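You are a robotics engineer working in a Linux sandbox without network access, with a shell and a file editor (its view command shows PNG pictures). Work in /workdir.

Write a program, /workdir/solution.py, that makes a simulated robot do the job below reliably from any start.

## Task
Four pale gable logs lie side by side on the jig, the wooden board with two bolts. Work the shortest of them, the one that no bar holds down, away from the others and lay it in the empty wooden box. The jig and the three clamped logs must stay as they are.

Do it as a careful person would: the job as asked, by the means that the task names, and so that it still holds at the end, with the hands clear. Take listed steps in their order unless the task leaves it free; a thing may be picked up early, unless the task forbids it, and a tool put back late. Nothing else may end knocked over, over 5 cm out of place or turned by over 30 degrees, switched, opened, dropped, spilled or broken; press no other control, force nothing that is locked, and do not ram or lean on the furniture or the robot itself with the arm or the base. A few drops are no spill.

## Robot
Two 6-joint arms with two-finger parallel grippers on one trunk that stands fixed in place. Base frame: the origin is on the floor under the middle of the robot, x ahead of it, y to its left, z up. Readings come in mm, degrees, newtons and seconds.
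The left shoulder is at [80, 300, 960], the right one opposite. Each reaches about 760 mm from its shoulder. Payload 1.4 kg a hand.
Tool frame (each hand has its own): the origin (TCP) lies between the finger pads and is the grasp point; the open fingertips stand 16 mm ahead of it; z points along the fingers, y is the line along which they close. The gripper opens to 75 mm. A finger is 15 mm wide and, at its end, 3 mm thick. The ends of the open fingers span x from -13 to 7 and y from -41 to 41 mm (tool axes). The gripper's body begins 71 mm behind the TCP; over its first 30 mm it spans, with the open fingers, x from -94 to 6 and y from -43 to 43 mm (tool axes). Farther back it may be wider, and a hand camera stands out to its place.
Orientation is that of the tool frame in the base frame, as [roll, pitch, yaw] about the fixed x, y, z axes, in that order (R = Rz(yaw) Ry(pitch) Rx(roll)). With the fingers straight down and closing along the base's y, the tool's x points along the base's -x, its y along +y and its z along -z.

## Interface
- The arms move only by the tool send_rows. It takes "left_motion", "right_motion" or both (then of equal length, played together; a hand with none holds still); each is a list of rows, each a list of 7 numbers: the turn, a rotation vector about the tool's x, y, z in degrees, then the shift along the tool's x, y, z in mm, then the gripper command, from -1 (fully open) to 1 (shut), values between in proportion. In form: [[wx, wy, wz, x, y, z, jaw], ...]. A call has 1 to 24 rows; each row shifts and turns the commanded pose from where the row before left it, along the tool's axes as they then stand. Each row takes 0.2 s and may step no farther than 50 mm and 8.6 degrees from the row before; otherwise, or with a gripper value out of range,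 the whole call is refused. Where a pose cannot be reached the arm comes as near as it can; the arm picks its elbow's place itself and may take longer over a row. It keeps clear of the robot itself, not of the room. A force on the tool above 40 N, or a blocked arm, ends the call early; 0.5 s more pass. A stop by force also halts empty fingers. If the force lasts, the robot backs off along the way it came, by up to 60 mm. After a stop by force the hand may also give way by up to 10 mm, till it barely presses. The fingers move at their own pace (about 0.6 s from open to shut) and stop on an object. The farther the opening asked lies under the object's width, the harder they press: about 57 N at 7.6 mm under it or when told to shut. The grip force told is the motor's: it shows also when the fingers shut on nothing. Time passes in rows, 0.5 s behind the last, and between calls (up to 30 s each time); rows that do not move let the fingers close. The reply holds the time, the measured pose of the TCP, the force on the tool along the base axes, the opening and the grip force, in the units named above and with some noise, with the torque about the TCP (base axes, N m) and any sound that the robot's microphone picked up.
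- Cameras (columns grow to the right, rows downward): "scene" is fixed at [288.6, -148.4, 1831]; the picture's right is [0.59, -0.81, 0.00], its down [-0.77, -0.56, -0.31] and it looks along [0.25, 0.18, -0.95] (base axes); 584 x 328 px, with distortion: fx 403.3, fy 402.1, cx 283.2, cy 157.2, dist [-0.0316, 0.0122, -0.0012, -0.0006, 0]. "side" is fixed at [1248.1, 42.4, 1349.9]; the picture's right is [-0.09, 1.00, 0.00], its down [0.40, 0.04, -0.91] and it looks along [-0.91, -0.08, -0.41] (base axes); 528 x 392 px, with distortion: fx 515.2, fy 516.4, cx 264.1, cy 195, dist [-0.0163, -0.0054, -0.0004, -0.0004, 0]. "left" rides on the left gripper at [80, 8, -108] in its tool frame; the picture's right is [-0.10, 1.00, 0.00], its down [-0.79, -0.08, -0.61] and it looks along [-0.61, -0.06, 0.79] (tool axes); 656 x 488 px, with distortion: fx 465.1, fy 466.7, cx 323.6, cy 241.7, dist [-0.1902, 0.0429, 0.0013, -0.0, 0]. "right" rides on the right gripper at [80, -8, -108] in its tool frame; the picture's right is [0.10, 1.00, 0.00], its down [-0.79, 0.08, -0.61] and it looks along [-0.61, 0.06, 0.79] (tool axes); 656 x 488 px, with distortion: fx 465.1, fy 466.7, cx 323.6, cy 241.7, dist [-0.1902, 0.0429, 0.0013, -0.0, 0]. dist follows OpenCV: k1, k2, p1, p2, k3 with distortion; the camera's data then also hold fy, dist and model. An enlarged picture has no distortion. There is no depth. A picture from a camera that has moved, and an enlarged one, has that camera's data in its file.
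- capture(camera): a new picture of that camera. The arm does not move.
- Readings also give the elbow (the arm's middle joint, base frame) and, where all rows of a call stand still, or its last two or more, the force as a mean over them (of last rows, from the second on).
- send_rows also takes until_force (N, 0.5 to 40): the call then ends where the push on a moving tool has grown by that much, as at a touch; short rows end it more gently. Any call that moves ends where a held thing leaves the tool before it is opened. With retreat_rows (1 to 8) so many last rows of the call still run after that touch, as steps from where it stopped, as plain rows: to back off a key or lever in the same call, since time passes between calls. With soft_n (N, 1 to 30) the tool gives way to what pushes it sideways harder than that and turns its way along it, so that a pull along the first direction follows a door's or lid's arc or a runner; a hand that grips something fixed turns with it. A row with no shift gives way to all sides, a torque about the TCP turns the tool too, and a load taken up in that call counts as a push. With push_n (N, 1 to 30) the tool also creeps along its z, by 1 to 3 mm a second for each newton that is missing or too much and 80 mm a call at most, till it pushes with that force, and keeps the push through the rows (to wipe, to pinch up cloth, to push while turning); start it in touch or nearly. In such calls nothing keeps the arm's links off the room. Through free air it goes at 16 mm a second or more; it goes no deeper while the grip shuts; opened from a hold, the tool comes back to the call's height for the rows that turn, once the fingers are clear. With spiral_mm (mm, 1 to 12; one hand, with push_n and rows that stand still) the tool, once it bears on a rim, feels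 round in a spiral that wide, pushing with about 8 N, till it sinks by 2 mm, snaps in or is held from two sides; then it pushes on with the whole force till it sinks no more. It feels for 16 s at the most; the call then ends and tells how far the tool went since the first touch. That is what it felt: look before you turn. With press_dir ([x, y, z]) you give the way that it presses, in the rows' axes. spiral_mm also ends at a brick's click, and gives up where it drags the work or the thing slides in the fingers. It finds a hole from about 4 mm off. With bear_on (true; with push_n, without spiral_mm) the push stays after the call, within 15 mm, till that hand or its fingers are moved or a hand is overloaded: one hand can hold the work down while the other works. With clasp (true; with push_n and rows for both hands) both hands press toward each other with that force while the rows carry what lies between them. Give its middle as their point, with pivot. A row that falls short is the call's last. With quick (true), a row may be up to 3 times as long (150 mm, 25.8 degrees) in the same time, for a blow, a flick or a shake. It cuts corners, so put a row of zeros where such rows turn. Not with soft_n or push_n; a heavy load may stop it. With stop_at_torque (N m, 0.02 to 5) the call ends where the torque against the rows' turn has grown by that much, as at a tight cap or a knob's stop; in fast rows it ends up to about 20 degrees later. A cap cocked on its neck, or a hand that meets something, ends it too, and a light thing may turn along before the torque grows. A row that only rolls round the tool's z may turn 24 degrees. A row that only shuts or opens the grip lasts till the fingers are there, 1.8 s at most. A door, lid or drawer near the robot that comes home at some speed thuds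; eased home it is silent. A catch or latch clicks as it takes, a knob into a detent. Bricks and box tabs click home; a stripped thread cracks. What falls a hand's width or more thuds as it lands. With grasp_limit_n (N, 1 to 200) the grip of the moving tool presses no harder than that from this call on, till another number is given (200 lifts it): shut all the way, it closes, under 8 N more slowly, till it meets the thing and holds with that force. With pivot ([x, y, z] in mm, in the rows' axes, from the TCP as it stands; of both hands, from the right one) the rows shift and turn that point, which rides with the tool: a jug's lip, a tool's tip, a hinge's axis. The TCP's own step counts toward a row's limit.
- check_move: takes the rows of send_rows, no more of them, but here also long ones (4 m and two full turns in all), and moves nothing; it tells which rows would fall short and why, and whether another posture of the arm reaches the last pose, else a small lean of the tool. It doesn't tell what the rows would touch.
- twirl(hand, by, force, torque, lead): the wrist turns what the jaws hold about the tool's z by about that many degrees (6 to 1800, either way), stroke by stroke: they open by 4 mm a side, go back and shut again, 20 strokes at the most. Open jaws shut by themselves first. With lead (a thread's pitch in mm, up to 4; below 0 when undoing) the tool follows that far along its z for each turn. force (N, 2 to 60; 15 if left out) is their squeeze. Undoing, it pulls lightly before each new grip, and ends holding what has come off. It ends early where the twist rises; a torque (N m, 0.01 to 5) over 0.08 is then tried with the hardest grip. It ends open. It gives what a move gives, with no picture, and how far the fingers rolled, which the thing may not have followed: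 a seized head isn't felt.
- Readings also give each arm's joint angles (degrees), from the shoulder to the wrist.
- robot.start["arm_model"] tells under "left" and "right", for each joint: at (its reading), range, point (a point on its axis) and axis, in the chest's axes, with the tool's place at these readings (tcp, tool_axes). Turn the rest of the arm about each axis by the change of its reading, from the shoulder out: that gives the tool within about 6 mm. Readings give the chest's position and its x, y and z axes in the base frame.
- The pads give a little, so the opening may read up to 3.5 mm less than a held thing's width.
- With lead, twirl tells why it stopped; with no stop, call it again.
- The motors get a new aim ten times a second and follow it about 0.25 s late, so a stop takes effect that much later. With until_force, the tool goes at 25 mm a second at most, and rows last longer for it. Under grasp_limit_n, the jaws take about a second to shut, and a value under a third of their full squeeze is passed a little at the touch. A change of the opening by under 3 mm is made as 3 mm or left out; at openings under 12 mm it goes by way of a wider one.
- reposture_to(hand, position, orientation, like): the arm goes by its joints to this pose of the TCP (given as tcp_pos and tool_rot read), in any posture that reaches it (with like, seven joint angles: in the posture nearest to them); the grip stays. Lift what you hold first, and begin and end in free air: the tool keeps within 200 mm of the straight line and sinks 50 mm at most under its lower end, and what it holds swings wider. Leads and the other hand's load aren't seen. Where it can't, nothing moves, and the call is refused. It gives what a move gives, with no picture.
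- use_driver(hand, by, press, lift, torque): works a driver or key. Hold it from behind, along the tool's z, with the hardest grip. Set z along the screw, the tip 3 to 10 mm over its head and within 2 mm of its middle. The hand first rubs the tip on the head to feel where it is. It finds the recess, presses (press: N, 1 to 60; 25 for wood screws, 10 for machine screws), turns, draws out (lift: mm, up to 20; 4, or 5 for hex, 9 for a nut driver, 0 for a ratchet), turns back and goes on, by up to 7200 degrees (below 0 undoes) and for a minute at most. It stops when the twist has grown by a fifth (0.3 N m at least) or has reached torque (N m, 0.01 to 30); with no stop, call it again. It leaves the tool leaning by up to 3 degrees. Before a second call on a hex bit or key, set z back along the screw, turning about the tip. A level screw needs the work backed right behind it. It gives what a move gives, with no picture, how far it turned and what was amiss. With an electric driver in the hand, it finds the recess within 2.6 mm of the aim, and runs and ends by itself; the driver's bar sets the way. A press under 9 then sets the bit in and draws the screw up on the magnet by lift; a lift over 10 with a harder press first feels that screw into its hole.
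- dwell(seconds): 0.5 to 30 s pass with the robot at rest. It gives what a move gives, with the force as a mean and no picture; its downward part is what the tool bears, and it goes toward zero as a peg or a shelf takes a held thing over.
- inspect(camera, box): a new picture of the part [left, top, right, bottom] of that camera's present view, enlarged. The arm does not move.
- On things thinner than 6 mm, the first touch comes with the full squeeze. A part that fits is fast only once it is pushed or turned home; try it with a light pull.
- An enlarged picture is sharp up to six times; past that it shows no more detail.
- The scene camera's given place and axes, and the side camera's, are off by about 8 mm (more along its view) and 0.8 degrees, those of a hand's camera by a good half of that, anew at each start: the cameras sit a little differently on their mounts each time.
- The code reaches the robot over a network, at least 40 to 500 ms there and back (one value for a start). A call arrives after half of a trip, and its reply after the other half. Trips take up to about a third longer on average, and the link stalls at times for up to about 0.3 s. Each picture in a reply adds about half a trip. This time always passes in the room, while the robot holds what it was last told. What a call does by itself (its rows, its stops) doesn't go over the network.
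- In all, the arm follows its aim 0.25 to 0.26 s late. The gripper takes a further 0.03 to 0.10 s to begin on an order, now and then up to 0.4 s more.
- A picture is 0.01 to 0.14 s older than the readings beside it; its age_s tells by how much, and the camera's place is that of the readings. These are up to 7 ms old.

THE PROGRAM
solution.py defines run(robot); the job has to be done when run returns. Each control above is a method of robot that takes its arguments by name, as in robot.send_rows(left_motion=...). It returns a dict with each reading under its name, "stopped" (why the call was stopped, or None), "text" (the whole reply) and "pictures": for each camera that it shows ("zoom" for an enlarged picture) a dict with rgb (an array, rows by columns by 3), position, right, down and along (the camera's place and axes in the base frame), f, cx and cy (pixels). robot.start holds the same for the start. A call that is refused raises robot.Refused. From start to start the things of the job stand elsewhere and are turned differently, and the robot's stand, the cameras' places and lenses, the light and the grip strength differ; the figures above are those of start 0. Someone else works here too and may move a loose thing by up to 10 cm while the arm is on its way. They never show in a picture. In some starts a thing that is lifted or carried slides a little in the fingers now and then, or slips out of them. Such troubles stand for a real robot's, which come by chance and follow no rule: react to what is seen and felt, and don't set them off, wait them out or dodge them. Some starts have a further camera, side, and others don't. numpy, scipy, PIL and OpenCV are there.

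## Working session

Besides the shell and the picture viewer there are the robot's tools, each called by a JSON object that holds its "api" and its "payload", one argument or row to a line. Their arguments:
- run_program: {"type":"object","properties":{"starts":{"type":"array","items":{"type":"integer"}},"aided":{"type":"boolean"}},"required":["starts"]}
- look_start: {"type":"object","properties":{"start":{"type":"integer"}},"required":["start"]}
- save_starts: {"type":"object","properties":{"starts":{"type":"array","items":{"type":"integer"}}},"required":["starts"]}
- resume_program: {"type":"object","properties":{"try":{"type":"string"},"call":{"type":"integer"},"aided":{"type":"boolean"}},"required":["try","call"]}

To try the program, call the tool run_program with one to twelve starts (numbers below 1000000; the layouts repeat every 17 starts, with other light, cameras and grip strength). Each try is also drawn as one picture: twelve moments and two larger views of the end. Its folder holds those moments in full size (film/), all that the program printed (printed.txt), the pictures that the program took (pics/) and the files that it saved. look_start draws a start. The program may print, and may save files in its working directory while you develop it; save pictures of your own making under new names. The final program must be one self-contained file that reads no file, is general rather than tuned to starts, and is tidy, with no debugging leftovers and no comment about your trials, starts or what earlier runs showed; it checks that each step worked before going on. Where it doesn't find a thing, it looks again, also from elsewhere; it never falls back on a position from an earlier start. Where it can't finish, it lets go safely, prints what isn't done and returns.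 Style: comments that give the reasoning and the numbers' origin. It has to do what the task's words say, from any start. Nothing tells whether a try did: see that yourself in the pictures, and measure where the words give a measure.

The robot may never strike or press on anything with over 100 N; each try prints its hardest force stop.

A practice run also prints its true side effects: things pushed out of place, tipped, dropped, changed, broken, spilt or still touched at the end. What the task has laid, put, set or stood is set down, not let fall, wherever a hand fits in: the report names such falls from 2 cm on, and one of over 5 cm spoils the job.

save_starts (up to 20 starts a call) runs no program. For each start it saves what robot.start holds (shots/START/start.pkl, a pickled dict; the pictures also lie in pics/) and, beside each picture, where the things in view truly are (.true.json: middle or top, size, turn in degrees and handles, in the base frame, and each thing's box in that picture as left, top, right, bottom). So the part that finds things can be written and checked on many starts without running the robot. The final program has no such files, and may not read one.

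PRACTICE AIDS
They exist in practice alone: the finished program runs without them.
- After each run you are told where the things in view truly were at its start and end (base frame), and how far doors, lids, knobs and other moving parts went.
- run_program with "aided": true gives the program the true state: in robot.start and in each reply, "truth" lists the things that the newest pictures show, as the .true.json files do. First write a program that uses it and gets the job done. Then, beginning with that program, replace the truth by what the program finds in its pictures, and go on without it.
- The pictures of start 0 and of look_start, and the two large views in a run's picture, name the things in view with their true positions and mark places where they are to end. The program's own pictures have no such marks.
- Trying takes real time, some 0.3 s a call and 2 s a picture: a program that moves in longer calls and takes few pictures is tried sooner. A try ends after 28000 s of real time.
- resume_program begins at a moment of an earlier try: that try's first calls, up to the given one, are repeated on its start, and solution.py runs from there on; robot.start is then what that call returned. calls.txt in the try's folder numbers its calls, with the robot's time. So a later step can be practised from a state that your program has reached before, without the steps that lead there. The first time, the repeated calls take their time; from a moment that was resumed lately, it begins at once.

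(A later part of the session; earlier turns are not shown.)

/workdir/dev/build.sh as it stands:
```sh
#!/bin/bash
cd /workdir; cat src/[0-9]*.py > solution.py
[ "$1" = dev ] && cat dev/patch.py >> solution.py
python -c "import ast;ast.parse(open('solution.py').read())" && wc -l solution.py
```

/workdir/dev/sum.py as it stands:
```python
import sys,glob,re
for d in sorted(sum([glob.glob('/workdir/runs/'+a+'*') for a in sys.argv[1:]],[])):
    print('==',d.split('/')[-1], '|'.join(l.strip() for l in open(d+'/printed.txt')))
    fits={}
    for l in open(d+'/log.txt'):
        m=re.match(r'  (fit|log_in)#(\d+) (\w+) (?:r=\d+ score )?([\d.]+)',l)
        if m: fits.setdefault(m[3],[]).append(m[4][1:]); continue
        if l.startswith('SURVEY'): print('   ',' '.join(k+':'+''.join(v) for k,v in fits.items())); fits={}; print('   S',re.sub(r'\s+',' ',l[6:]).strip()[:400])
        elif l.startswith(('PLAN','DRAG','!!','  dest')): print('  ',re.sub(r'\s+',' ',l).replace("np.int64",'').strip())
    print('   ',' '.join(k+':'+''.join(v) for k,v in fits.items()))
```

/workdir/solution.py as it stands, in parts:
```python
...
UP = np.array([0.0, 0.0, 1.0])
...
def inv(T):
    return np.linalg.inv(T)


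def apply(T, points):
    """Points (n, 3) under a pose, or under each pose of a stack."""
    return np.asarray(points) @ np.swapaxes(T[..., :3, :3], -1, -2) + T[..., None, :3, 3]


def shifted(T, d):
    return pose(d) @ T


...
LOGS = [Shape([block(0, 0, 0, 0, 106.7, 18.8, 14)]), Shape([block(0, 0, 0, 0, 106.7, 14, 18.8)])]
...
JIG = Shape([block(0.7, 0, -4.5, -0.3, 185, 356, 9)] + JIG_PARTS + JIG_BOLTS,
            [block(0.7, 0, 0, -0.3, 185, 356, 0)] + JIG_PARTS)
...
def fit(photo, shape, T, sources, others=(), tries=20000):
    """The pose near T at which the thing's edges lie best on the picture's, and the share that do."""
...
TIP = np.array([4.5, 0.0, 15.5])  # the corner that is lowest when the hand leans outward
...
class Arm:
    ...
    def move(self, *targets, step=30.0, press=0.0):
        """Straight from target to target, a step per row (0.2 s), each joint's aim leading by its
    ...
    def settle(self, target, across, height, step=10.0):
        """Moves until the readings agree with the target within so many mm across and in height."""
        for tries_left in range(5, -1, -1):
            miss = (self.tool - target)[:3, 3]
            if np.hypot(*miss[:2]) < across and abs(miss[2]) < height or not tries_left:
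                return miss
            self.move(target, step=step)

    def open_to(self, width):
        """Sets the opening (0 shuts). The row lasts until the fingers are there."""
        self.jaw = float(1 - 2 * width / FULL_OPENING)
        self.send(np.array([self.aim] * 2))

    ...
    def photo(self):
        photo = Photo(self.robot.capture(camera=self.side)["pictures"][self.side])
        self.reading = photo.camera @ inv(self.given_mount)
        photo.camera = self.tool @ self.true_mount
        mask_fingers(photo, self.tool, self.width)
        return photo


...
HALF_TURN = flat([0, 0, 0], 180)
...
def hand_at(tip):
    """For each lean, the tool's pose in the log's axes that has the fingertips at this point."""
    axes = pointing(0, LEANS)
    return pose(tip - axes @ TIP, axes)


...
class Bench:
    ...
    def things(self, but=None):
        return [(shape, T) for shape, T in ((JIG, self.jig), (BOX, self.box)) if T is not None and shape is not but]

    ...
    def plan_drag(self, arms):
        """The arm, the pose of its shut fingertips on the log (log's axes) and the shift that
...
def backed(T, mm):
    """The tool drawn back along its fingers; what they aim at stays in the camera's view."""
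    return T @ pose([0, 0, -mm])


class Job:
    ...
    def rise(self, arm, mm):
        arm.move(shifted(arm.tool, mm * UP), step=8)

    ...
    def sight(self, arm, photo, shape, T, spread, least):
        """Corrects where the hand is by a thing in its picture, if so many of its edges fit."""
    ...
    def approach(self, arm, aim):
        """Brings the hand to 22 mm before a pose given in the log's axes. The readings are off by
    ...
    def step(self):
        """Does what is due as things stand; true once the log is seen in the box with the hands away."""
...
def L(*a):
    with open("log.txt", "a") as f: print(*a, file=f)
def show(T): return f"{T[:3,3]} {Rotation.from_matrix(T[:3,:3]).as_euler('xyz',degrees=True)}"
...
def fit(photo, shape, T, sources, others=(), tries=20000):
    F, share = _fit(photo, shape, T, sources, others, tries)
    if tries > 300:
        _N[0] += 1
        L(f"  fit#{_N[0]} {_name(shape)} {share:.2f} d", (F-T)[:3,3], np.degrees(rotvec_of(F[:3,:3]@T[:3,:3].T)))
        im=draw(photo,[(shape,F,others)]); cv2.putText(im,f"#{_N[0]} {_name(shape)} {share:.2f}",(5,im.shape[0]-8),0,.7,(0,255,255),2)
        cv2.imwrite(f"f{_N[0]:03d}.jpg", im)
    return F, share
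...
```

View /workdir/dev/m1.png

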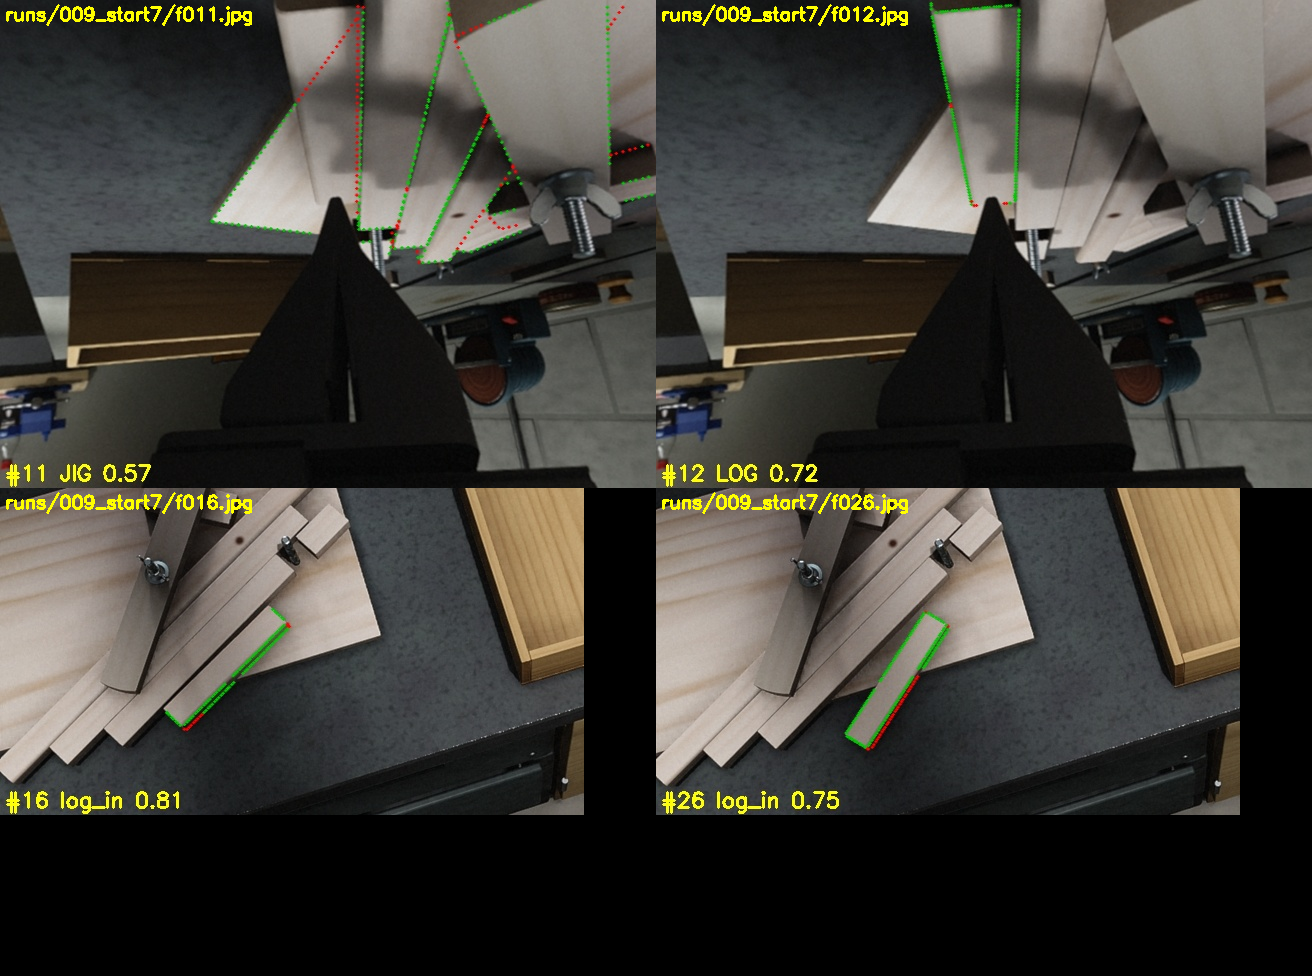

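```bash
cd /workdir && cat > dev/exp1.py <<'EOF'

def _drag(self):
    arm, press, shift = self.bench.plan_drag(self.arms)
    arm.open_to(0)
    self.approach(arm, press)
    target = self.bench.log @ press
    arm.settle(shifted(target, 4 * UP), 2.5, 5, step=5)
    def look(tag):
        ph = arm.photo()
        e = arm.error.copy()
        ok = self.sight(arm, ph, JIG, self.bench.jig, (1.5, 5), 0.3)
        tip = apply(arm.tool, [TIP])[0]
        seen, share = fit(ph, LOGS[0], self.bench.log, [(self.bench.log[:3, 3], [3,3,4], [6, 6, 1])], self.bench.things(), 6000)
        self.bench.log = seen
        L("EXP", tag, "tip-target", tip - apply(target,[TIP])[0], "tip in log", apply(inv(seen), [tip])[0], "log in jig", show(inv(self.bench.jig) @ seen), "error", show(arm.error))
        arm.error = e
    look("above")
    arm.move(target, step=2, press=8)
    look("press8")
    arm.move(target, press=22)
    look("press22")
    u = shift/np.linalg.norm(shift)
    for d in range(9, 64, 9):
        arm.move(shifted(target, u*d), step=3, press=22)
        look(f"d{d}")
    self.rise(arm, 35)
    raise SystemExit
Job.drag = _drag
def run(robot):
    job = Job(robot)
    try: job.step()
    except SystemExit: pass
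EOF
dev/build.sh dev; cat dev/exp1.py >> solution.py
```

```text
1167 solution.py
```

{"api": "run_program", "payload": {
  "starts": [7,3]
}}

```text
start 7: the program ran to its end; ended at 52 s after 40 calls; force stops 0; side effects: none; picture: runs/010_start7/film.png
truly, at the start (base frame, mm): shortest gable log middle [586.0, 221.0, 887.0], turned -60.0 degrees; kit box top [628.0, -59.0, 875.0], turned -1.0 degrees; short gable log middle [602.0, 231.0, 888.0], turned -60.0 degrees; long gable log middle [619.0, 241.0, 890.0], turned -60.0 degrees; longest gable log middle [636.0, 251.0, 891.0], turned -60.0 degrees; long hold-down bar middle [659.0, 247.0, 906.0], turned -33.0 degrees; left wing nut middle [661.0, 245.0, 921.0], turned -90.0 degrees; small parts jig middle [667.0, 280.0, 905.0], turned -90.0 degrees; heel block middle [665.0, 121.0, 893.0], turned -60.0 degrees; heel block middle [717.0, 211.0, 897.0], turned -120.0 degrees; kit box middle [628.0, -59.0, 900.0], turned -1.0 degrees; sanding block middle [800.0, -320.0, 885.0], turned -82.0 degrees; eraser middle [785.0, 440.0, 876.0], turned -102.0 degrees; pine offcut middle [791.0, -140.0, 877.0], turned -133.0 degrees; pine offcut middle [800.0, -95.0, 877.0], turned -9.0 degrees
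truly, at the end (base frame, mm): shortest gable log middle [584.0, 218.0, 887.0], turned -60.0 degrees; kit box top [628.0, -59.0, 875.0], turned -1.0 degrees; short gable log middle [602.0, 231.0, 888.0], turned -60.0 degrees; heel block middle [665.0, 121.0, 893.0], turned -60.0 degrees; long gable log middle [619.0, 241.0, 890.0], turned -60.0 degrees; longest gable log middle [636.0, 251.0, 891.0], turned -60.0 degrees; left wing nut middle [661.0, 245.0, 921.0], turned -90.0 degrees; long hold-down bar middle [659.0, 247.0, 906.0], turned -33.0 degrees; heel block middle [717.0, 211.0, 897.0], turned -120.0 degrees; small parts jig middle [667.0, 280.0, 905.0], turned -90.0 degrees; kit box middle [628.0, -59.0, 900.0], turned -1.0 degrees; pine offcut middle [794.0, -50.0, 877.0], turned -125.0 degrees; right wing nut middle [830.0, 0.0, 878.0], turned -90.0 degrees; pine offcut middle [800.0, -95.0, 877.0], turned -9.0 degrees; eraser middle [785.0, 440.0, 876.0], turned -102.0 degrees; pine offcut middle [791.0, -140.0, 877.0], turned -133.0 degrees

start 3: the program ran to its end; ended at 63 s after 40 calls; force stops 0; side effects: none; picture: runs/010_start3/film.png
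truly, at the start (base frame, mm): shortest gable log middle [536.0, 121.0, 887.0], turned -60.0 degrees; kit box top [563.0, -208.0, 875.0], turned -120.0 degrees; short gable log middle [552.0, 131.0, 888.0], turned -60.0 degrees; long gable log middle [569.0, 141.0, 890.0], turned -60.0 degrees; longest gable log middle [586.0, 151.0, 891.0], turned -60.0 degrees; small parts jig middle [617.0, 180.0, 905.0], turned -90.0 degrees; long hold-down bar middle [609.0, 147.0, 906.0], turned -33.0 degrees; left wing nut middle [611.0, 145.0, 921.0], turned -90.0 degrees; kit box middle [563.0, -208.0, 900.0], turned -120.0 degrees; heel block middle [667.0, 111.0, 897.0], turned -120.0 degrees; eraser middle [735.0, 340.0, 876.0], turned -102.0 degrees; heel block middle [615.0, 21.0, 893.0], turned -60.0 degrees; pine offcut middle [741.0, -240.0, 877.0], turned -133.0 degrees
truly, at the end (base frame, mm): shortest gable log middle [521.0, 109.0, 888.0], turned -46.0 degrees; kit box top [563.0, -208.0, 875.0], turned -120.0 degrees; short gable log middle [553.0, 130.0, 888.0], turned -59.0 degrees; heel block middle [615.0, 20.0, 893.0], turned -60.0 degrees; long gable log middle [569.0, 140.0, 890.0], turned -60.0 degrees; longest gable log middle [586.0, 150.0, 891.0], turned -59.0 degrees; left wing nut middle [611.0, 145.0, 921.0], turned -90.0 degrees; long hold-down bar middle [609.0, 147.0, 906.0], turned -32.0 degrees; heel block middle [667.0, 111.0, 897.0], turned -120.0 degrees; small parts jig middle [617.0, 180.0, 905.0], turned -90.0 degrees; kit box middle [563.0, -208.0, 900.0], turned -120.0 degrees; pine offcut middle [744.0, -150.0, 877.0], turned -125.0 degrees; right wing nut middle [780.0, -100.0, 878.0], turned -90.0 degrees; pine offcut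 middle [750.0, -195.0, 877.0], turned -9.0 degrees; pine offcut middle [741.0, -240.0, 877.0], turned -133.0 degrees; eraser middle [735.0, 340.0, 876.0], turned -102.0 degrees
```

```bash
cd /workdir && for s in 7 3; do grep -E "EXP|move to|DRAG" runs/010_start$s/log.txt | tail -22 | sed 's/  */ /g' | cut -c1-240; done; ls runs/010_start7/*.jpg | tail -22 | tr '\n' ' '
```

```text
 l move to [579.8 210.2 927.7] err [-0.3 -0.1 0.5] [-0.2 -0.1 0. ] q [ 3.4 38.6 67.5 44.4 60.8 -50.3] lead [ 0.2 0.8 -0.1 0. 0.5 0.3] w 0.0 
 l move to [586.6 199.9 914.4] err [ 0.1 1. -1.5] [0.1 0.1 0.3] q [ 4.5 41.2 66.4 43. 61.5 -49.9] lead [ 0.3 0.8 -0.6 -0.1 0.3 0.1] w 0.0 
EXP above tip-target [-0.2 1.6 2.3] tip in log [18.4 0.6 9.6] log in jig [-82.3 -58.4 7.3] [ 0.1 0.3 -59.6] error [-4.8 -7.3 -9.3] [2.1 3.8 1.3]
 l move to [586.6 199.9 910.4] err [-0.7 0.5 -0.2] [0.2 0.2 0.1] q [ 4.6 41.4 66.6 42.8 61.4 -50. ] lead [ 0.2 1.2 0.9 -0. -0.1 -0.3] w 0.0 8
EXP press8 tip-target [-0.8 1.1 0.7] tip in log [18.5 -0.2 8.2] log in jig [-82.3 -58.3 7.2] [ 0.5 0.4 -59.6] error [-5. -7.2 -8.5] [2.1 3.8 1.3]
 l move to [586.6 199.9 910.4] err [-0.9 0.7 0.3] [ 0.1 -0.1 0.2] q [ 4.6 40.9 67.4 42.1 61.5 -50. ] lead [ 0.2 1.1 1. 1.9 0.4 -0.3] w 0.0 22
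EXP press22 tip-target [-0.8 1.1 0.6] tip in log [18.5 -0.2 8.3] log in jig [-82.3 -58.3 7.2] [ 0.5 0.5 -59.6] error [-4.6 -7.2 -9. ] [2.1 3.8 1.3]
 l move to [586.7 190.9 910.4] err [-0.5 8.5 -1.1] [0.7 0.5 1. ] q [ 4.9 41.4 66.6 42.6 62.5 -49. ] lead [0.9 2.5 0.8 1. 0.5 0.4] w 0.0 22
EXP d9 tip-target [-0.5 0.8 0.6] tip in log [18.8 -0.1 8.1] log in jig [-82.2 -58.4 7.3] [ 1. 0.4 -59.6] error [-4.6 -6.3 -7.6] [2.1 3.6 1.3]
 l move to [586.9 181.9 910.4] err [-3.3 3.7 0.3] [1.7 0.3 0.6] q [ 6.9 40.9 67.2 42. 64.2 -48. ] lead [ 0.2 1.3 -0. 1.1 -0.5 0.5] w 0.0 22
EXP d18 tip-target [ -3.9 -12. 1. ] tip in log [27. -7.8 8.1] log in jig [-83.1 -60. 8.6] [ 1.7 1.2 -59.6] error [-5.4 -6. -8.4] [2.5 3.6 1.3]
 l move to [587. 172.9 910.4] err [-2.6 8.7 -0.6] [0.8 1. 1.4] q [ 7.1 41.5 66.4 42.1 63.7 -46.6] lead [ 0.8 2.7 0.5 0.6 -0.5 0.2] w 0.0 22
EXP d27 tip-target [ -2.9 -15.5 1. ] tip in log [32.4 -8.4 7.4] log in jig [-84.3 -58.7 9.1] [ 2. 0.8 -59.8] error [-5.2 -5.5 -7.2] [2.5 3.5 1.4]
 l move to [587.1 163.9 910.4] err [ -8.4 2.8 -14.5] [1. 3. 0.3] q [ 8.8 43. 66.4 42.4 64. -46. ] lead [ 0.4 1. 0.2 -0. -0.3 0.4] w 0.0 22
EXP d36 tip-target [ -8.6 -31.9 -14.3] tip in log [ 44.3 -21.3 -6.3] log in jig [-87.1 -59. 10.3] [ 5.2 1.5 -59.2] error [-4.4 -7. -8.3] [2.8 3.5 1.4]
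 l move to [587.2 154.9 910.4] err [-10.9 2.1 -12.9] [1.1 3.1 0.2] q [ 10. 42.8 66.3 42.3 64.6 -44.9] lead [ 0.2 0.2 -0.2 -0.2 -0.2 0.4] w 0.0 22
EXP d45 tip-target [-10.5 -41.4 -13. ] tip in log [ 51. -27.3 -5.3] log in jig [-86.7 -59.2 9.1] [ 2.6 0.2 -59.7] error [-4.1 -6.6 -9.2] [2.8 3.5 1.4]
 l move to [587.3 145.9 910.3] err [-9.6 3. -9.4] [0.9 3. 0.5] q [ 10.9 43.1 65.2 42.5 65.1 -43.7] lead [ 0.2 0.2 0.4 -0.6 -0.1 0.2] w 0.0 22
EXP d54 tip-target [ -9.3 -49.5 -9.7] tip in log [ 57.6 -30. -1.6] log in jig [-86.1 -60.3 9. ] [ 2.6 0.3 -59.6] error [-4.3 -6.7 -9.5] [2.8 3.4 1.5]
 l move to [587.4 136.9 910.3] err [-10.7 3.3 -9.6] [1. 2.9 0.4] q [ 11.9 43.2 65.1 42.1 65.5 -42.9] lead [ 0.2 0.5 -0.2 -0.7 0.2 0.2] w 0.0 22
EXP d63 tip-target [ -9.8 -57.7 -10.1] tip in log [ 63.1 -34.8 -1.1] log in jig [-85.6 -61.3 8.7] [ 2.9 0.5 -59.5] error [-3.7 -6.4 -9.5] [2.9 3.3 1.5]
 l move to [576.2 141. 935.7] err [-1.6 -0.1 -4.9] [ 0.2 0.4 -0.1] q [ 11.9 42.8 58.8 49.1 65.6 -43.1] lead [ 0.1 0.6 -1.2 0.9 0.1 -0.2] w 0.0 
 l move to [539.6 125.3 927.5] err [ 1.3 -1.6 2.9] [-0.1 -0.4 -0.3] q [ 17.4 34.2 75.2 40.4 69.3 -38.2] lead [ 0.1 0.8 0. -0.4 0.4 0.4] w 0.0 
 l move to [547.3 114.6 913.8] err [-1.9 -0.6 -1. ] [ 0.1 0.5 -0. ] q [ 18.5 37.1 74.5 38.4 69.9 -36.8] lead [ 0.1 0.8 -0.3 -0.8 0.4 0.3] w 0.0 
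EXP above tip-target [-1.4 -0.8 3.3] tip in log [19.9 -1.5 10.8] log in jig [-82.2 -58.8 6.6] [ -0.4 -0.2 -59.8] error [3.6 9.3 0.9] [-0.5 -0.4 -0.5]
 l move to [547.3 114.6 909.8] err [-0.3 1.8 1.1] [0.1 0.2 0.3] q [ 18.2 37. 75.1 37.5 70. -36.7] lead [-0.1 0.1 0.7 -0.2 0.5 0.1] w 0.0 8
EXP press8 tip-target [-0.6 -1. 1.6] tip in log [20.4 -1. 9.1] log in jig [-82.3 -58.9 6.5] [ -1.2 0. -59.8] error [3.1 6.8 1.1] [-0.5 -0.3 -0.7]
 l move to [547.3 114.6 909.8] err [-1.3 0.3 -0.2] [-0.2 -0.2 -0.3] q [ 18.4 36.6 76.2 36.5 69.7 -37.1] lead [ 0.2 2.6 0.5 2.5 0.5 -0. ] w 0.0 22
EXP press22 tip-target [-0.5 -1. 1.3] tip in log [20.2 -1. 9.1] log in jig [-82.2 -59.1 6.3] [ -1.6 0.1 -59.7] error [4.5 8.8 2.2] [-0.5 -0.5 -0.5]
 l move to [547.3 105.6 909.8] err [-1.9 7.3 -0.1] [1. 0.3 0.5] q [ 19. 37.3 74.7 37.9 71.3 -36.3] lead [0.6 3.1 0.1 2.2 0.2 0.7] w 0.0 22
EXP d9 tip-target [-0.4 -1.3 1.4] tip in log [20.8 -1. 8.9] log in jig [-82.2 -58.9 6.6] [ -1.3 0.2 -59.7] error [4.6 9.7 2.4] [-0.5 -0.6 -0.4]
 l move to [547.3 96.6 909.8] err [-0.9 5.1 0.2] [0.7 0.4 1.1] q [ 20.2 38.1 73.4 37.7 71.8 -34.6] lead [ 0.7 3. 0.3 1.4 -0.6 0.2] w 0.0 22
EXP d18 tip-target [ -0.3 -11.6 2.1] tip in log [28.9 -5.2 8.3] log in jig [-82.7 -60. 8. ] [ -1.6 0.5 -59.6] error [ 3.7 10.8 2.4] [-0.2 -0.5 -0.4]
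 l move to [547.4 87.6 909.8] err [-1. 3.8 0.5] [0.6 0.2 0.6] q [ 21.3 39. 72. 38. 72.2 -34. ] lead [ 0.6 2.8 0.5 1.2 -0.8 0.2] w 0.0 22
EXP d27 tip-target [ -0.1 -22.2 2. ] tip in log [39.2 -9.2 7.3] log in jig [-83.8 -59.6 8.9] [ -0.8 0.3 -60. ] error [ 3.8 10.2 2.3] [-0.1 -0.4 -0.3]
 l move to [547.4 78.6 909.8] err [ -8. -1.9 -13.9] [ 0.9 2.5 -0.3] q [ 23. 41.4 70.6 39. 72. -32.9] lead [-0.1 1.2 0.6 0.4 -0.1 0. ] w 0.0 22
EXP d36 tip-target [ -7.8 -39. -13.4] tip in log [ 48.6 -46.2 -5.6] log in jig [-66.2 -49.6 8.2] [ 1. 0.6 -59.2] error [3.8 7.9 1.1] [-0. -0.4 -0.3]
 l move to [547.4 69.6 909.8] err [ -8.1 6.2 -13. ] [1.9 2.6 0.6] q [ 23.4 41.6 69.9 39.7 73.4 -32.1] lead [ 0.3 0. -0.1 -0. -0. 0.1] w 0.0 22
EXP d45 tip-target [ -8.5 -40.3 -13.5] tip in log [ 49.1 -47.7 -5.2] log in jig [-66.1 -49.7 8.1] [ 1.2 0.9 -59. ] error [3.8 7.9 0.2] [ 0. -0.3 -0.2]
 l move to [547.4 60.6 909.8] err [-10.9 4.1 -13.2] [1.7 2.9 0.4] q [ 24.7 42.4 68.6 40.1 73.7 -31.1] lead [-0. 1.5 -0.3 -0.1 -0.5 -0. ] w 0.0 22
EXP d54 tip-target [-10.4 -50.2 -13.6] tip in log [ 56.2 -54.6 -4.7] log in jig [-66.4 -49.8 8.2] [ 1.2 1.2 -58.4] error [4.2 8.3 0.7] [ 0. -0.4 0.1]
 l move to [547.5 51.6 909.8] err [ -7.5 7.1 -13.5] [1.6 2.6 0.1] q [ 25.1 43.6 66.5 40.6 73.8 -31. ] lead [ 0.5 1.7 0.2 -0.2 -0.3 0.4] w 0.0 22
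EXP d63 tip-target [ -7. -55.9 -13.5] tip in log [ 62.9 -54.6 -4.9] log in jig [-66.7 -49.9 8.4] [ 1. 1.3 -58.3] error [4.6 9. 0.8] [ 0.1 -0.4 0.1]
 l move to [540.5 58.1 932.1] err [-3.1 -2.7 -3.9] [ 0. 0.5 -0.2] q [ 25.5 43.5 59.4 48.4 73.7 -30.7] lead [ 0.1 -0.7 -1.1 0.7 -0.3 0.1] w 0.0 
runs/010_start7/f011.jpg runs/010_start7/f012.jpg runs/010_start7/f013.jpg runs/010_start7/f014.jpg runs/010_start7/f015.jpg runs/010_start7/f016.jpg runs/010_start7/f017.jpg runs/010_start7/f018.jpg runs/010_start7/f019.jpg runs/010_start7/f020.jpg runs/010_start7/f021.jpg runs/010_start7/f022.jpg runs/010_start7/f023.jpg runs/010_start7/f024.jpg runs/010_start7/f025.jpg runs/010_start7/f026.jpg runs/010_start7/f027.jpg runs/010_start7/f028.jpg runs/010_start7/f029.jpg runs/010_start7/f030.jpg runs/010_start7/f031.jpg runs/010_start7/f032.jpg 
```

```bash
cd /workdir && python dev/sum.py 009_ | grep -E "^==|DRAG|   S " | sed -E 's/S jig.* log \[/log [/; s/front.*//' | cut -c1-170; for s in 1 2 5 10; do echo == $s; grep -B3 -A1 -E " 22$" runs/009_start$s/log.txt | grep "move to" | head -4| sed 's/  */ /g' | cut -c1-200; done
```

```text
== 009_start1 The shortest log lies in the box.
   log [549.3 232.8 886.9] [ 4. -2.3 -60.1] in jig [-83. -58.9 7. ] [ 0.1 -0. -59.9] 
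   DRAG left [15.1 0. 22.4] [180. 34. 180.] [ -0. -56. -0.]
   log [547.9 184.7 886.8] [ -4.6 2.3 116.9] in jig [ -84.3 -107. 7.1] [ -0.6 0.2 117.1] 
   log [500.5 58.8 877. ] [ 0. 0. -0.2] in jig [-131.9 -233. 1. ] [-0. 4.5 -0. ] 
   log [ 509.7 -148.6 882. ] [ 0. 0. 84.] in jig [-121.7 -440.3 5.2] [ 4.5 0.5 84.2] 
== 009_start10 Not done: the shortest log is not in the box.
   log [589.7 172.6 887. ] [ 4. -2.3 -58.2] in jig [-81.8 -58.7 7. ] [ 0.1 0. -59.3] 
   DRAG left [14. 0. 22.] [180. 38. 180.] [ 1.9 -56. -0. ]
   log [594.5 124.5 887.3] [ -4. 2.3 120.4] in jig [ -78. -106.8 7.1] [ -0.1 0.1 119.3] 
   log [532.6 -25.3 877. ] [ 0. 0. 143.6] in jig [-143.5 -255.3 1.9] [ 2.7 -3.6 142.4] 
   log [527.6 40.9 877. ] [ 0. 0. 84.5] in jig [-147.1 -188.9 2.1] [ 4.5 0.5 83.3] 
   log [525.2 43.9 877. ] [ 0. 0. 84.3] in jig [-149.5 -185.9 2.3] [ 4.5 0.5 83.2] 
   log [524.5 42.9 877. ] [ 0. 0. 84.2] in jig [-150.1 -187. 2.4] [ 4.5 0.5 83.1] 
== 009_start14 Setback: the left arm was stopped: stopped in row 19 (left hand): the force on the tool passed its limit at 40 N (the readings are from after the stop); th
   log [589.3 182.9 886.9] [ -4. 2.3 121.3] in jig [-83.4 -58.8 7. ] [ -0.1 -0. 121.1] 
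   DRAG left [-15.1 0. 22.4] [180. 34. -0.] [ 1.3 -56. -0. ]
   log [586. 177.5 886.6] [ -4. 2.3 121. ] in jig [-85.9 -63.4 7. ] [ -0.1 0. 120.4] 
   DRAG left [-14. 0. 22.] [180. 38. -0.] [ 5.9 -55.7 0.4]
   log [586.4 171. 886.7] [ -4. 2.3 120.5] in jig [-85.7 -69.3 7. ] [ -0.1 0. 119.9] 
   DRAG left [-14. 0. 22.] [180. 38. -0.] [ 5.5 -55.7 0.4]
   log [584.5 164.2 886.6] [ -4.6 2.9 122.7] in jig [-87.6 -76.1 7.1] [ -0.8 0.5 122.2] 
   DRAG left [-14. 0. 22.] [180. 38. -0.] [ 7.6 -55.5 0.6]
   log [585.9 160.6 886.7] [ -4.6 2.9 124.4] in jig [-86.4 -79.8 7.1] [ -0.8 0.4 123.9] 
   DRAG left [-14. 0. 22.] [180. 38. -0.] [ 9.2 -55.2 0.6]
   log [584.4 154.2 886.5] [ -4. 2.9 123.7] in jig [-88.1 -85.3 7. ] [ -0.2 0.4 123.1] 
   log [548.9 22.7 877. ] [ 0. 0. 166.3] in jig [-125.9 -216.4 0.5] [ 1.1 -4.4 165.5] 
   log [549.7 10.2 877. ] [0. 0. 0.1] in jig [-125.2 -229. 0.4] [-0.1 4.5 -0.6] 
== 009_start2 Setback: the log is not where it was seen|The shortest log lies in the box.
   log [526.6 116.8 886.7] [ -4. 2.3 121.3] in jig [-85. -58.8 7. ] [ -0.1 0. 120.6] 
   DRAG left [-15.1 0. 22.4] [180. 34. -0.] [ 1.3 -56. -0. ]
   log [525.4 75.7 886.6] [ -4. 2.3 119.9] in jig [ -87.1 -100.2 7. ] [ -0.1 0.1 119.1] 
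   log [478. -19.4 877. ] [ 0. 0. 143.4] in jig [-136.2 -194.4 1.3] [ 2.7 -3.6 142.5] 
   log [520.2 -80.6 877. ] [ 0. 0. 143.6] in jig [ -95.1 -256.3 -1.9] [ 2.7 -3.6 142.6] 
   log [ 544.1 -300.2 882. ] [0. 0. 0.5] in jig [ -74.2 -476.2 1.4] [-0. 4.5 -0.4] 
== 009_start3 Setback: the log is not where it was seen|Setback: the fingers missed the log|Setback: the fingers did not get down beside the log|Setback: the fingers did 
   log [540.7 127.5 886.9] [ 4. -2.3 -59.9] in jig [-83.1 -58.7 7. ] [ 0.1 -0. -59.6] 
   DRAG left [15.1 0. 22.4] [180. 34. 180.] [ 0.2 -56. -0. ]
   log [422.7 -40.1 877. ] [ 0. 0. 89.3] in jig [-201. -226.2 6.4] [ 4.5 0. 89.5] 
   log [420. -39.7 879.4] [ 0. 0. 89.4] in jig [-203.5 -225.7 9. ] [ 4.5 0. 89.5] 
   log [419.9 -39.8 879.4] [ 0. 0. 89.4] in jig [-203.6 -225.8 9. ] [ 4.5 0. 89.6] 
   log [419.9 -39.8 879.4] [ 0. 0. 89.4] in jig [-203.6 -225.9 9. ] [ 4.5 0. 89.6] 
   log [420. -39.8 879.4] [ 0. 0. 89.4] in jig [-203.5 -225.9 9. ] [ 4.5 0. 89.6] 
   log [420. -39.8 879.4] [ 0. 0. 89.4] in jig [-203.5 -225.9 9. ] [ 4.5 0. 89.6] 
   log [419.9 -39.8 879.4] [ 0. 0. 89.4] in jig [-203.6 -225.9 9. ] [ 4.5 0. 89.6] 
   log [419.9 -39.7 879.4] [ 0. 0. 89.4] in jig [-203.6 -225.8 9. ] [ 4.5 0. 89.6] 
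   log [419.9 -39.8 879.4] [ 0. 0. 89.4] in jig [-203.6 -225.9 9. ] [ 4.5 0. 89.6] 
== 009_start5 Setback: no hand can get at the log|Setback: no hand can get at the log|Setback: no hand can get at the log|Setback: no hand can get at the log|Setback: no 
   log [541.4 156.7 886.9] [ -4. 2.3 120.4] in jig [-82.3 -58.5 7. ] [ -0.1 -0. 120.6] 
   DRAG left [-16.1 0. 22.7] [180. 30. -0.] [ 0.5 -56. -0. ]
   log [602.1 -53.7 877. ] [ 0. 0. 113.1] in jig [ -22.1 -268.6 -7.7] [ 4.1 -1.8 113.2] 
   log [601.8 -54. 877. ] [ 0. 0. 113.] in jig [ -22.4 -268.9 -7.7] [ 4.1 -1.8 113.1] 
   log [ 815.1 -229.1 877. ] [ 0. 0. 89.7] in jig [ 190.7 -443.4 -24.4] [ 4.5 0. 89.8] 
   log [ 815.1 -229.2 877. ] [ 0. 0. 89.7] in jig [ 190.7 -443.6 -24.4] [ 4.5 0. 89.8] 
   log [ 815.1 -229. 877. ] [ 0. 0. 89.7] in jig [ 190.6 -443.4 -24.4] [ 4.5 0. 89.8] 
   log [ 815.1 -229.1 877. ] [ 0. 0. 89.7] in jig [ 190.7 -443.5 -24.4] [ 4.5 0. 89.8] 
   log [ 815.1 -229.1 877. ] [ 0. 0. 89.7] in jig [ 190.7 -443.6 -24.4] [ 4.5 0. 89.8] 
   log [ 815.1 -229.2 877. ] [ 0. 0. 89.7] in jig [ 190.7 -443.6 -24.4] [ 4.5 0. 89.8] 
   log [ 815.1 -229.2 877. ] [ 0. 0. 89.7] in jig [ 190.7 -443.5 -24.4] [ 4.5 0. 89.8] 
== 009_start7 Setback: the left arm was stopped: stopped in row 1 (left hand): the force on the tool passed its limit at 40 N (the readings are from after the stop); the 
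   log [580.3 212.5 886.9] [ 4. -2.3 -59.4] in jig [-83.1 -58.7 7. ] [ 0.1 -0. -59.7] 
   DRAG left [15.1 0. 22.4] [180. 34. 180.] [ 0.7 -56. -0. ]
   log [579.2 207.8 886.8] [ -4. 2.3 119.6] in jig [-84.4 -63. 7. ] [ -0.1 0.1 119.3] 
   DRAG left [-15.1 0. 22.4] [180. 34. -0.] [ 4.6 -55.8 0.4]
   log [567.6 197.9 884.9] [ -5.7 8.5 131.7] in jig [-96.2 -72.6 6.1] [ -2.3 5.6 131.6] 
   log [550. 58.2 877. ] [0. 0. 0.] in jig [-115.3 -212.2 -0.4] [-0. 4.5 -0.4] 
   log [541.4 59.8 877. ] [0. 0. 0.4] in jig [-124. -210.4 0.3] [-0. 4.5 -0. ] 
   log [535.5 59.3 877. ] [ 0. 0. -179.9] in jig [-129.8 -211. 0.8] [ 0. -4.5 179.6] 
== 1
 l move to [556. 219.7 913.8] err [-0.3 0.4 0.3] [0.1 0.1 0.2] q [ 5.8 29.4 85.2 36.1 63.5 -45.4] lead [ 0.2 0.6 -0.3 -0.5 0.2 0.1] w 0.0 
 l move to [556. 219.7 909.8] err [-1.1 0.5 -0.3] [0.4 0.6 0.3] q [ 5.9 29.8 85.3 36. 63.8 -45.3] lead [ 0.2 0.9 1.2 -0.6 0.1 -0.1] w 0.0 8
 l move to [556. 219.7 909.8] err [-1.6 1.1 -0.2] [ 0.5 0. -0.1] q [ 5.8 29.3 86.2 35.2 63.7 -45.8] lead [0.2 1.2 1.3 1.6 0.3 0.1] w 0.0 22
 l move to [555.9 147.7 909.7] err [ 1.3 10.9 -0.1] [1.6 0.1 1.2] q [ 14.3 31.7 82.7 33.3 69.6 -37.3] lead [ 1. 2.6 1. 0.8 -0.4 0.8] w 0.0 22
== 2
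 l move to [525.8 114.8 928.1] err [ 2.6 -0.1 2.3] [-0. -0.5 0.2] q [ 17.7 27.3 85.1 29.8 69.1 -34.5] lead [ 0.4 0.3 0.2 -0.6 0.5 0.4] w 0.0 
 l move to [534. 104.5 914.5] err [-0.5 -0.8 0.4] [-0.1 -0.5 -0.1] q [ 18.8 29.8 85. 27.2 69.5 -33.7] lead [ 0.3 0.9 -0.9 0.1 0.5 0.3] w 0.0 
 l move to [534. 104.5 910.5] err [1.2 1.5 0.7] [0. 0.1 0.4] q [ 18.5 30.5 84.6 27.4 69.7 -33.5] lead [-0.1 1.3 1.1 0.2 0.5 0.1] w 0.0 8
 l move to [534. 104.5 910.5] err [-0. 0.3 0.9] [-0.1 -0.4 -0.2] q [ 18.7 30.1 85.4 26.7 69.5 -33.8] lead [ 0.2 0.9 1.1 2.4 0.2 -0.1] w 0.0 22
== 5
 l move to [547.3 142.8 914.8] err [1.2 0.3 2.6] [ 0.1 -0.5 0.1] q [ 14. 31.1 80.7 36.4 70.7 -41.1] lead [ 0.2 0.8 0.4 -0.2 0.4 0.4] w 0.0 
 l move to [547.3 142.8 910.8] err [ 0. 0.7 -0.3] [0.2 0.3 0.3] q [ 14. 31.7 81.1 36.2 70.8 -40.8] lead [0.1 1.2 1.1 0. 0.3 0.2] w 0.0 8
 l move to [547.3 142.8 910.8] err [-0.5 0.5 -0. ] [ 0.2 0.1 -0. ] q [ 14. 31.4 81.6 35.8 70.7 -41.1] lead [ 0.1 0.9 1.5 1.9 -0. -0.1] w 0.0 22
 l move to [547.9 70.8 910.8] err [-2.5 12.1 -0.6] [2.4 0.9 1.2] q [ 22.1 36.3 73.6 38.4 77.1 -33.7] lead [ 0.6 2.5 0.9 0.6 -1.4 0.6] w 0.0 22
== 10
 l move to [594.7 160.3 913.6] err [-0.5 -1. -0.7] [0.2 0.2 0. ] q [ 10.2 42.5 66.3 38.9 63.7 -38.6] lead [ 0.1 0.7 -0.4 -0.6 0.2 0.1] w 0.0 
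 l move to [594.7 160.3 909.6] err [ 1.4 -0.2 1.5] [-0.1 -0.3 -0. ] q [ 10. 42.5 67. 37.7 63.5 -38.7] lead [-0.2 1.2 0.8 0.2 -0. -0.3] w 0.0 8
 l move to [594.7 160.3 909.6] err [1.1 0.8 0.2] [ 0.1 -0.2 -0. ] q [ 9.9 42.6 67. 37.8 63.5 -38.9] lead [-0.1 2.4 1.7 2.3 0.8 -0.1] w 0.0 22
 l move to [597.1 88.4 909.6] err [ 3.8 10.7 2.2] [ 1.2 -0.8 1.3] q [ 17.3 46.7 59.9 37.7 69.5 -31.8] lead [ 0.9 3. 0.1 2.5 -0.3 0.6] w 0.0 22
```

```bash
cd /workdir && grep -n "def drag" -A45 dev/solution_v1.py | head -90; cat runs/006_start0/log.txt | head -60 | sed 's/  */ /g' | cut -c1-220
```

```text
998:    def drag(self):
999-        """Draws the log away from its neighbours with the shut fingertips on its top. Their rubber
1000-        holds better on the log than the log does on the board, so a light push is enough."""
1001-        arm, press, shift = self.bench.plan_drag(self.arms)
1002-        arm.open_to(0)
1003-        self.approach(arm, press)
1004-        target = self.bench.log @ press
1005-        arm.settle(shifted(target, 5 * UP), step=5)
1006-        push = {"push_n": 4, "press_dir": [float(d) for d in -arm.reading[2, :3]]}
1007-        arm.send([np.eye(4)] * 8, **push)
1008-        if abs(arm.tool[2, 3] - target[2, 3]) > 9:
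1009-            raise Setback("the fingertips did not land on the log")
1010-        start = arm.tool[:3, 3]
1011-        for _ in range(3):  # the soft arm trails its aim, so what is missing is added
1012-            left = (start + shift - arm.tool[:3, 3]) * [1, 1, 0]
1013-            if left @ shift < 4 * np.linalg.norm(shift):
1014-                break
1015-            rows = int(np.linalg.norm(left) / 3) + 1
1016-            arm.send([pose(left @ arm.reading[:3, :3] / rows)] * rows, **push)
1017-        self.bench.log = shifted(self.bench.log, shift)
1018-        self.rise(arm, 35)
1019-
1020-    def plan_pick(self):
1021-        """The arm, grip and destination with the widest margin, or None if the fingers have no room."""
1022-        bench, plans = self.bench, []
1023-        for arm, picks in zip(self.arms, bench.picks(self.arms, bench.log[None])[:, :, 0]):
1024-            if picks.max() > 5:
1025-                places, ratings = bench.destinations(arm, self.other(arm), bench.grips())
1026-                totals = np.where(picks > 5, soft_min(picks, ratings), -np.inf)
1027-                end, i = np.unravel_index(totals.argmax(), totals.shape)
1028-                plans.append((totals.max(), arm, end, bench.grips()[i], places[i]))
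1029-        return max(plans, key=lambda plan: plan[0])[1:] if plans else None
1030-
1031-    def pick(self, arm, end, grip, place):
1032-        bench = self.bench
1033-        if end:
1034-            bench.log = bench.log @ HALF_TURN
1035-        arm.open_to(OPENING)
1036-        self.approach(arm, grip)
1037-        arm.move(backed(bench.log @ grip, 6), step=5)
1038-        if arm.settle(bench.log @ grip, step=4) > 7:
1039-            raise Setback("the fingers did not get down beside the log")
1040-        arm.open_to(0)
1041-        self.grip, self.place = (arm, grip), place
1042-        if not self.holding():
1043-            raise Setback("the fingers missed the log")
clear_hands t=1
 l move to [397.5 302.8 925.1] err [ 0.1 0.3 -0.7] [ 0.1 -0. -0.1] q [-0.3 24.9 86.8 68.1 90.4 -0.4] w 75.0
 l move to [310. 370. 990.] err [-0.2 0.8 0.3] [ 0. -0. -0.] q [-15.5 -2.3 103.6 68.7 89. -5.4] w 75.0
 fit#1 FING 0.85 d [ 8.8 -3.7 -8.3] [0.3 0.1 0.1]
 r move to [ 397.4 -299.4 924.5] err [ 0.6 -0.1 -1. ] [-0. 0.1 -0. ] q [ 0.3 25.2 86.6 68.2 90.4 -0.3] w 75.0
 r move to [ 310. -370. 990.] err [-1.1 -0.9 2.2] [-0.2 -0.3 0.3] q [-15.5 -2.7 103.6 68.9 89.2 -5.6] w 75.0
 fit#2 FING 0.90 d [-5.2 2.8 1.5] [-0.3 -0.2 -0. ]
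 fit#3 JIG 0.68 d [-0.5 -3.3 3.3] [ 0.1 0.2 -0.1]
 fit#4 BOX 0.85 d [-0.5 -0.9 2.3] [ 0.1 -0.2 0.2]
 fit#5 JIG 0.73 d [-0.3 -0.5 4.7] [ 0.1 0. -0. ]
 log_in#6 scene r=70 score 0.78 LOG [585.6 174.4 886.8] [ -4.1 2.3 120.5]
SURVEY jig [668.1 233.6 886.4] [-0. -4.5 0.1] box [ 562.6 -145.1 870. ] [ 0. 0. -64.5] log [585. 174.3 886.9] [ -4. 2.3 120.5] in jig [-83. -59.1 7. ] [ -0.1 0. 120.4] front [480.3 0. 870. ] [ 0. 0. -0.4]
PLAN None
drag t=7
DRAG left [-15.1 0. 22.4] [180. 34. -0.] [ 0.5 -56. -0. ]
 l send 2 [] [309.4 370. 990.6] w 0.0
 l move to [559.4 204.6 982.1] err [-1.2 0.9 3.2] [-0.1 -0.1 0.2] q [ 5.7 36.3 58.6 58.7 63.7 -48.5] w 0.0
 fit#7 JIG 0.72 d [ 6.2 -6.8 7.1] [ 1.2 -2. -1. ]
 sight True error [-2.5 6.8 -2.8] [-1.2 2. 1. ]
 fit#8 LOG 0.60 d [0.8 0.3 0.1] [ 0. -0.1 -0.3]
 l move to [574.8 184.8 948.4] err [-1.8 -0.8 -4.6] [-0.3 0.7 -0.2] q [ 9.1 40.2 61.4 50.4 65.5 -47.4] w 0.0
 l move to [574.8 184.8 948.4] err [-0.1 0. -2.7] [ 0.4 0.2 -0.1] q [ 9.3 40.1 61.1 50.3 66.3 -47.4] w 0.0
 fit#9 JIG 0.72 d [ 0.3 -0.7 1.2] [-0. -0.2 0.1]
 sight True error [-2.7 7.6 -3.7] [-1.1 2.2 0.9]
 fit#10 LOG 0.76 d [-0. -0. 0.] [-0.2 0.2 -0. ]
 l move to [584. 172.4 927.6] err [ 0.4 -0.1 -2.4] [ 0.6 0.3 -0.2] q [ 10.6 43.6 59.5 48. 66.9 -46.3] w 0.0
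 l move to [584. 172.4 927.6] err [ 3. 0.3 -0.2] [ 0.2 -0.2 0.3] q [ 10.5 43.6 59.5 47.4 66.9 -45.8] w 0.0
 l move to [584. 172.4 927.6] err [ 2.3 -0.4 -0.5] [-0.2 -0.3 0. ] q [ 10.4 43.3 60.1 47. 66.3 -45.9] w 0.0
 l move to [584. 172.4 927.6] err [-0. 0.2 -0.9] [ 0. -0.1 0.1] q [ 10.4 42.9 60.8 47. 66.5 -45.9] w 0.0
 fit#11 JIG 0.71 d [ 0.3 1.6 -0.1] [-0.2 -0.1 0.2]
 sight True error [-3.2 6.1 -3.7] [-1. 2.2 0.7]
 fit#12 LOG 0.82 d [-0.1 0.1 0.1] [-0.1 -0. 0.1]
 l move to [583.9 172.5 927.7] err [-2.5 -0.6 -0.5] [-0. 0.4 0.1] q [ 10.3 42.4 61.4 46.9 66.3 -45.5] w 0.0
 l move to [583.9 172.5 927.7] err [-2.4 0.1 -0.6] [-0. 0.4 0.2] q [ 10.3 42.4 61.5 46.9 66.3 -45.5] w 0.0
 l move to [583.9 172.5 927.7] err [ 1.7 -0. 2.6] [-0.3 -0.4 -0.1] q [ 10.1 42.9 60.2 47.1 66. -45.9] w 0.0
 l move to [583.9 172.5 927.7] err [ 2. -1.1 2.8] [-0.3 -0.5 -0.2] q [ 10.2 42.9 60.2 47. 66. -45.9] w 0.0
 l move to [591.6 161.8 915. ] err [-0.2 0.8 -0. ] [-0.1 0.1 0.2] q [ 11.1 45.5 59. 45.7 66.7 -44.7] w 0.0
 l send 8 ['push_n', 'press_dir'] [597.3 160.7 910. ] w 0.0
 l send 19 ['push_n', 'press_dir'] [607.6 110.5 911.1] w 0.0
 l send 4 ['push_n', 'press_dir'] [607.7 106.6 911.6] w 0.0
 l move to [607.7 106.6 946.6] err [-20.3 -3.1 -30.9] [ 1.6 5.6 -1.2] q [ 18.1 48. 54.9 45. 71. -39.1] w 0.0
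 l move to [607.7 106.6 946.6] err [-2.8 -3.7 -7.1] [ 0.1 1.4 -0.5] q [ 17.6 48. 51.3 44. 70.8 -39.1] w 0.0
clear_hands t=9
 l move to [310. 370. 990.] err [ 1.9 -1.8 -0.7] [-0.5 -0.6 0.3] q [-13.6 -4.4 105. 66.5 89.1 -3.9] w 0.0
 l send 2 [] [310.5 369.8 989.1] w 75.0
 fit#13 JIG 0.70 d [ 0.2 -0.1 4.3] [0.1 0.2 0. ]
 fit#14 BOX 0.85 d [-0. 0.1 2.7] [ 0.1 -0.2 -0. ]
 fit#15 JIG 0.74 d [ 0.3 -0.4 4. ] [ 0.1 0. -0.1]
 log_in#16 scene r=70 score 0.83 LOG [592.5 132.5 887.5] [ -4.1 1.7 115. ]
SURVEY jig [668.3 233.6 886.4] [-0. -4.5 0.2] box [ 562.6 -145. 870. ] [ 0. 0. -64.5] log [591.9 132.5 887.6] [ -4. 1.7 115. ] in jig [ -76.3 -100.9 7.2] [ 0.1 -0.2 114.9] front [480.3 0. 870. ] [ 0. 0. -0.4]
 dest left 14.5
PLAN ('left', np.int64(1), '[20.1 0. 10.2] [180. 30. 180.]', '[516. 88. 877.] [ 0. 0. 48.]')
pick t=14
 l send 2 [] [310.2 369.7 989. ] w 40.0
 l move to [574.7 154.8 974.7] err [ 0.8 -1.5 -2.1] [-0.3 0.5 0.2] q [ 13.3 51.2 33.8 70.1 68.7 -49. ] w 40.0
 fit#17 JIG 0.70 d [ 0.7 -2.6 -1. ] [-0.4 0.2 -0.6]
 sight True error [-3.2 7.2 -3.5] [-0.6 2.1 1.4]
 fit#18 LOG 0.66 d [ 0.9 0.3 -0.3] [-0. 0. 0.2]
 l move to [587.2 136.2 938.7] err [-0.5 -1.3 -3.3] [-0.2 0.3 -0. ] q [ 15. 53.9 37.5 63.2 68.9 -47.8] w 40.0
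 fit#19 JIG 0.66 d [-0.7 -0.6 -1.5] [-0.2 0.1 0.1]
```

```bash
cd /workdir && cat > dev/exp2.py <<'EOF'

def _drag(self):
    bench = self.bench
    if bench.log[0, 0] < 0: bench.log = bench.log @ HALF_TURN
    arm = self.arms[0]
    press = hand_at([-53.35 - 8.3 - 7, -1, -9.5])[4]
    arm.open_to(0)
    self.approach(arm, press)
    target = bench.log @ press
    log0 = bench.log.copy()
    def look(tag):
        ph = arm.photo()
        e = arm.error.copy()
        ok = self.sight(arm, ph, JIG, bench.jig, (1.5, 5), 0.3)
        tip = apply(arm.tool, [TIP])[0]
        seen, share = fit(ph, LOGS[0], bench.log, [(bench.log[:3, 3], [1,1,5], [8, 8, 1])], bench.things(), 10000)
        bench.log = seen
        L("EXP", tag, "tip", apply(inv(log0), [tip])[0], "tip in log", apply(inv(seen), [tip])[0], "log", show(inv(log0) @ seen), f"{share:.2f}")
        arm.error = e
    arm.move(backed(target, 6), step=5)
    arm.settle(target, 2, 2.5, step=4)
    look("down")
    target = shifted(target, log0[:3, :3] @ [9, 0, 0])
    arm.move(target, step=3)
    look("touch")
    u = log0[:3, :3] @ [np.cos(np.radians(ANG)), -np.sin(np.radians(ANG)), 0]
    for d in range(12, 61, 12):
        arm.move(shifted(target, u*d), step=3)
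        bench.log = shifted(bench.log, log0[:3, :3] @ [10, -3, 0])
        look(f"d{d}")
    arm.move(backed(arm.tool, 12), step=4)
    self.rise(arm, 35)
    raise SystemExit
ANG = 32
Job.drag = _drag
def run(robot):
    job = Job(robot)
    try: job.step()
    except SystemExit: pass
EOF
dev/build.sh dev; cat dev/exp2.py >> solution.py
```

```text
1167 solution.py
```

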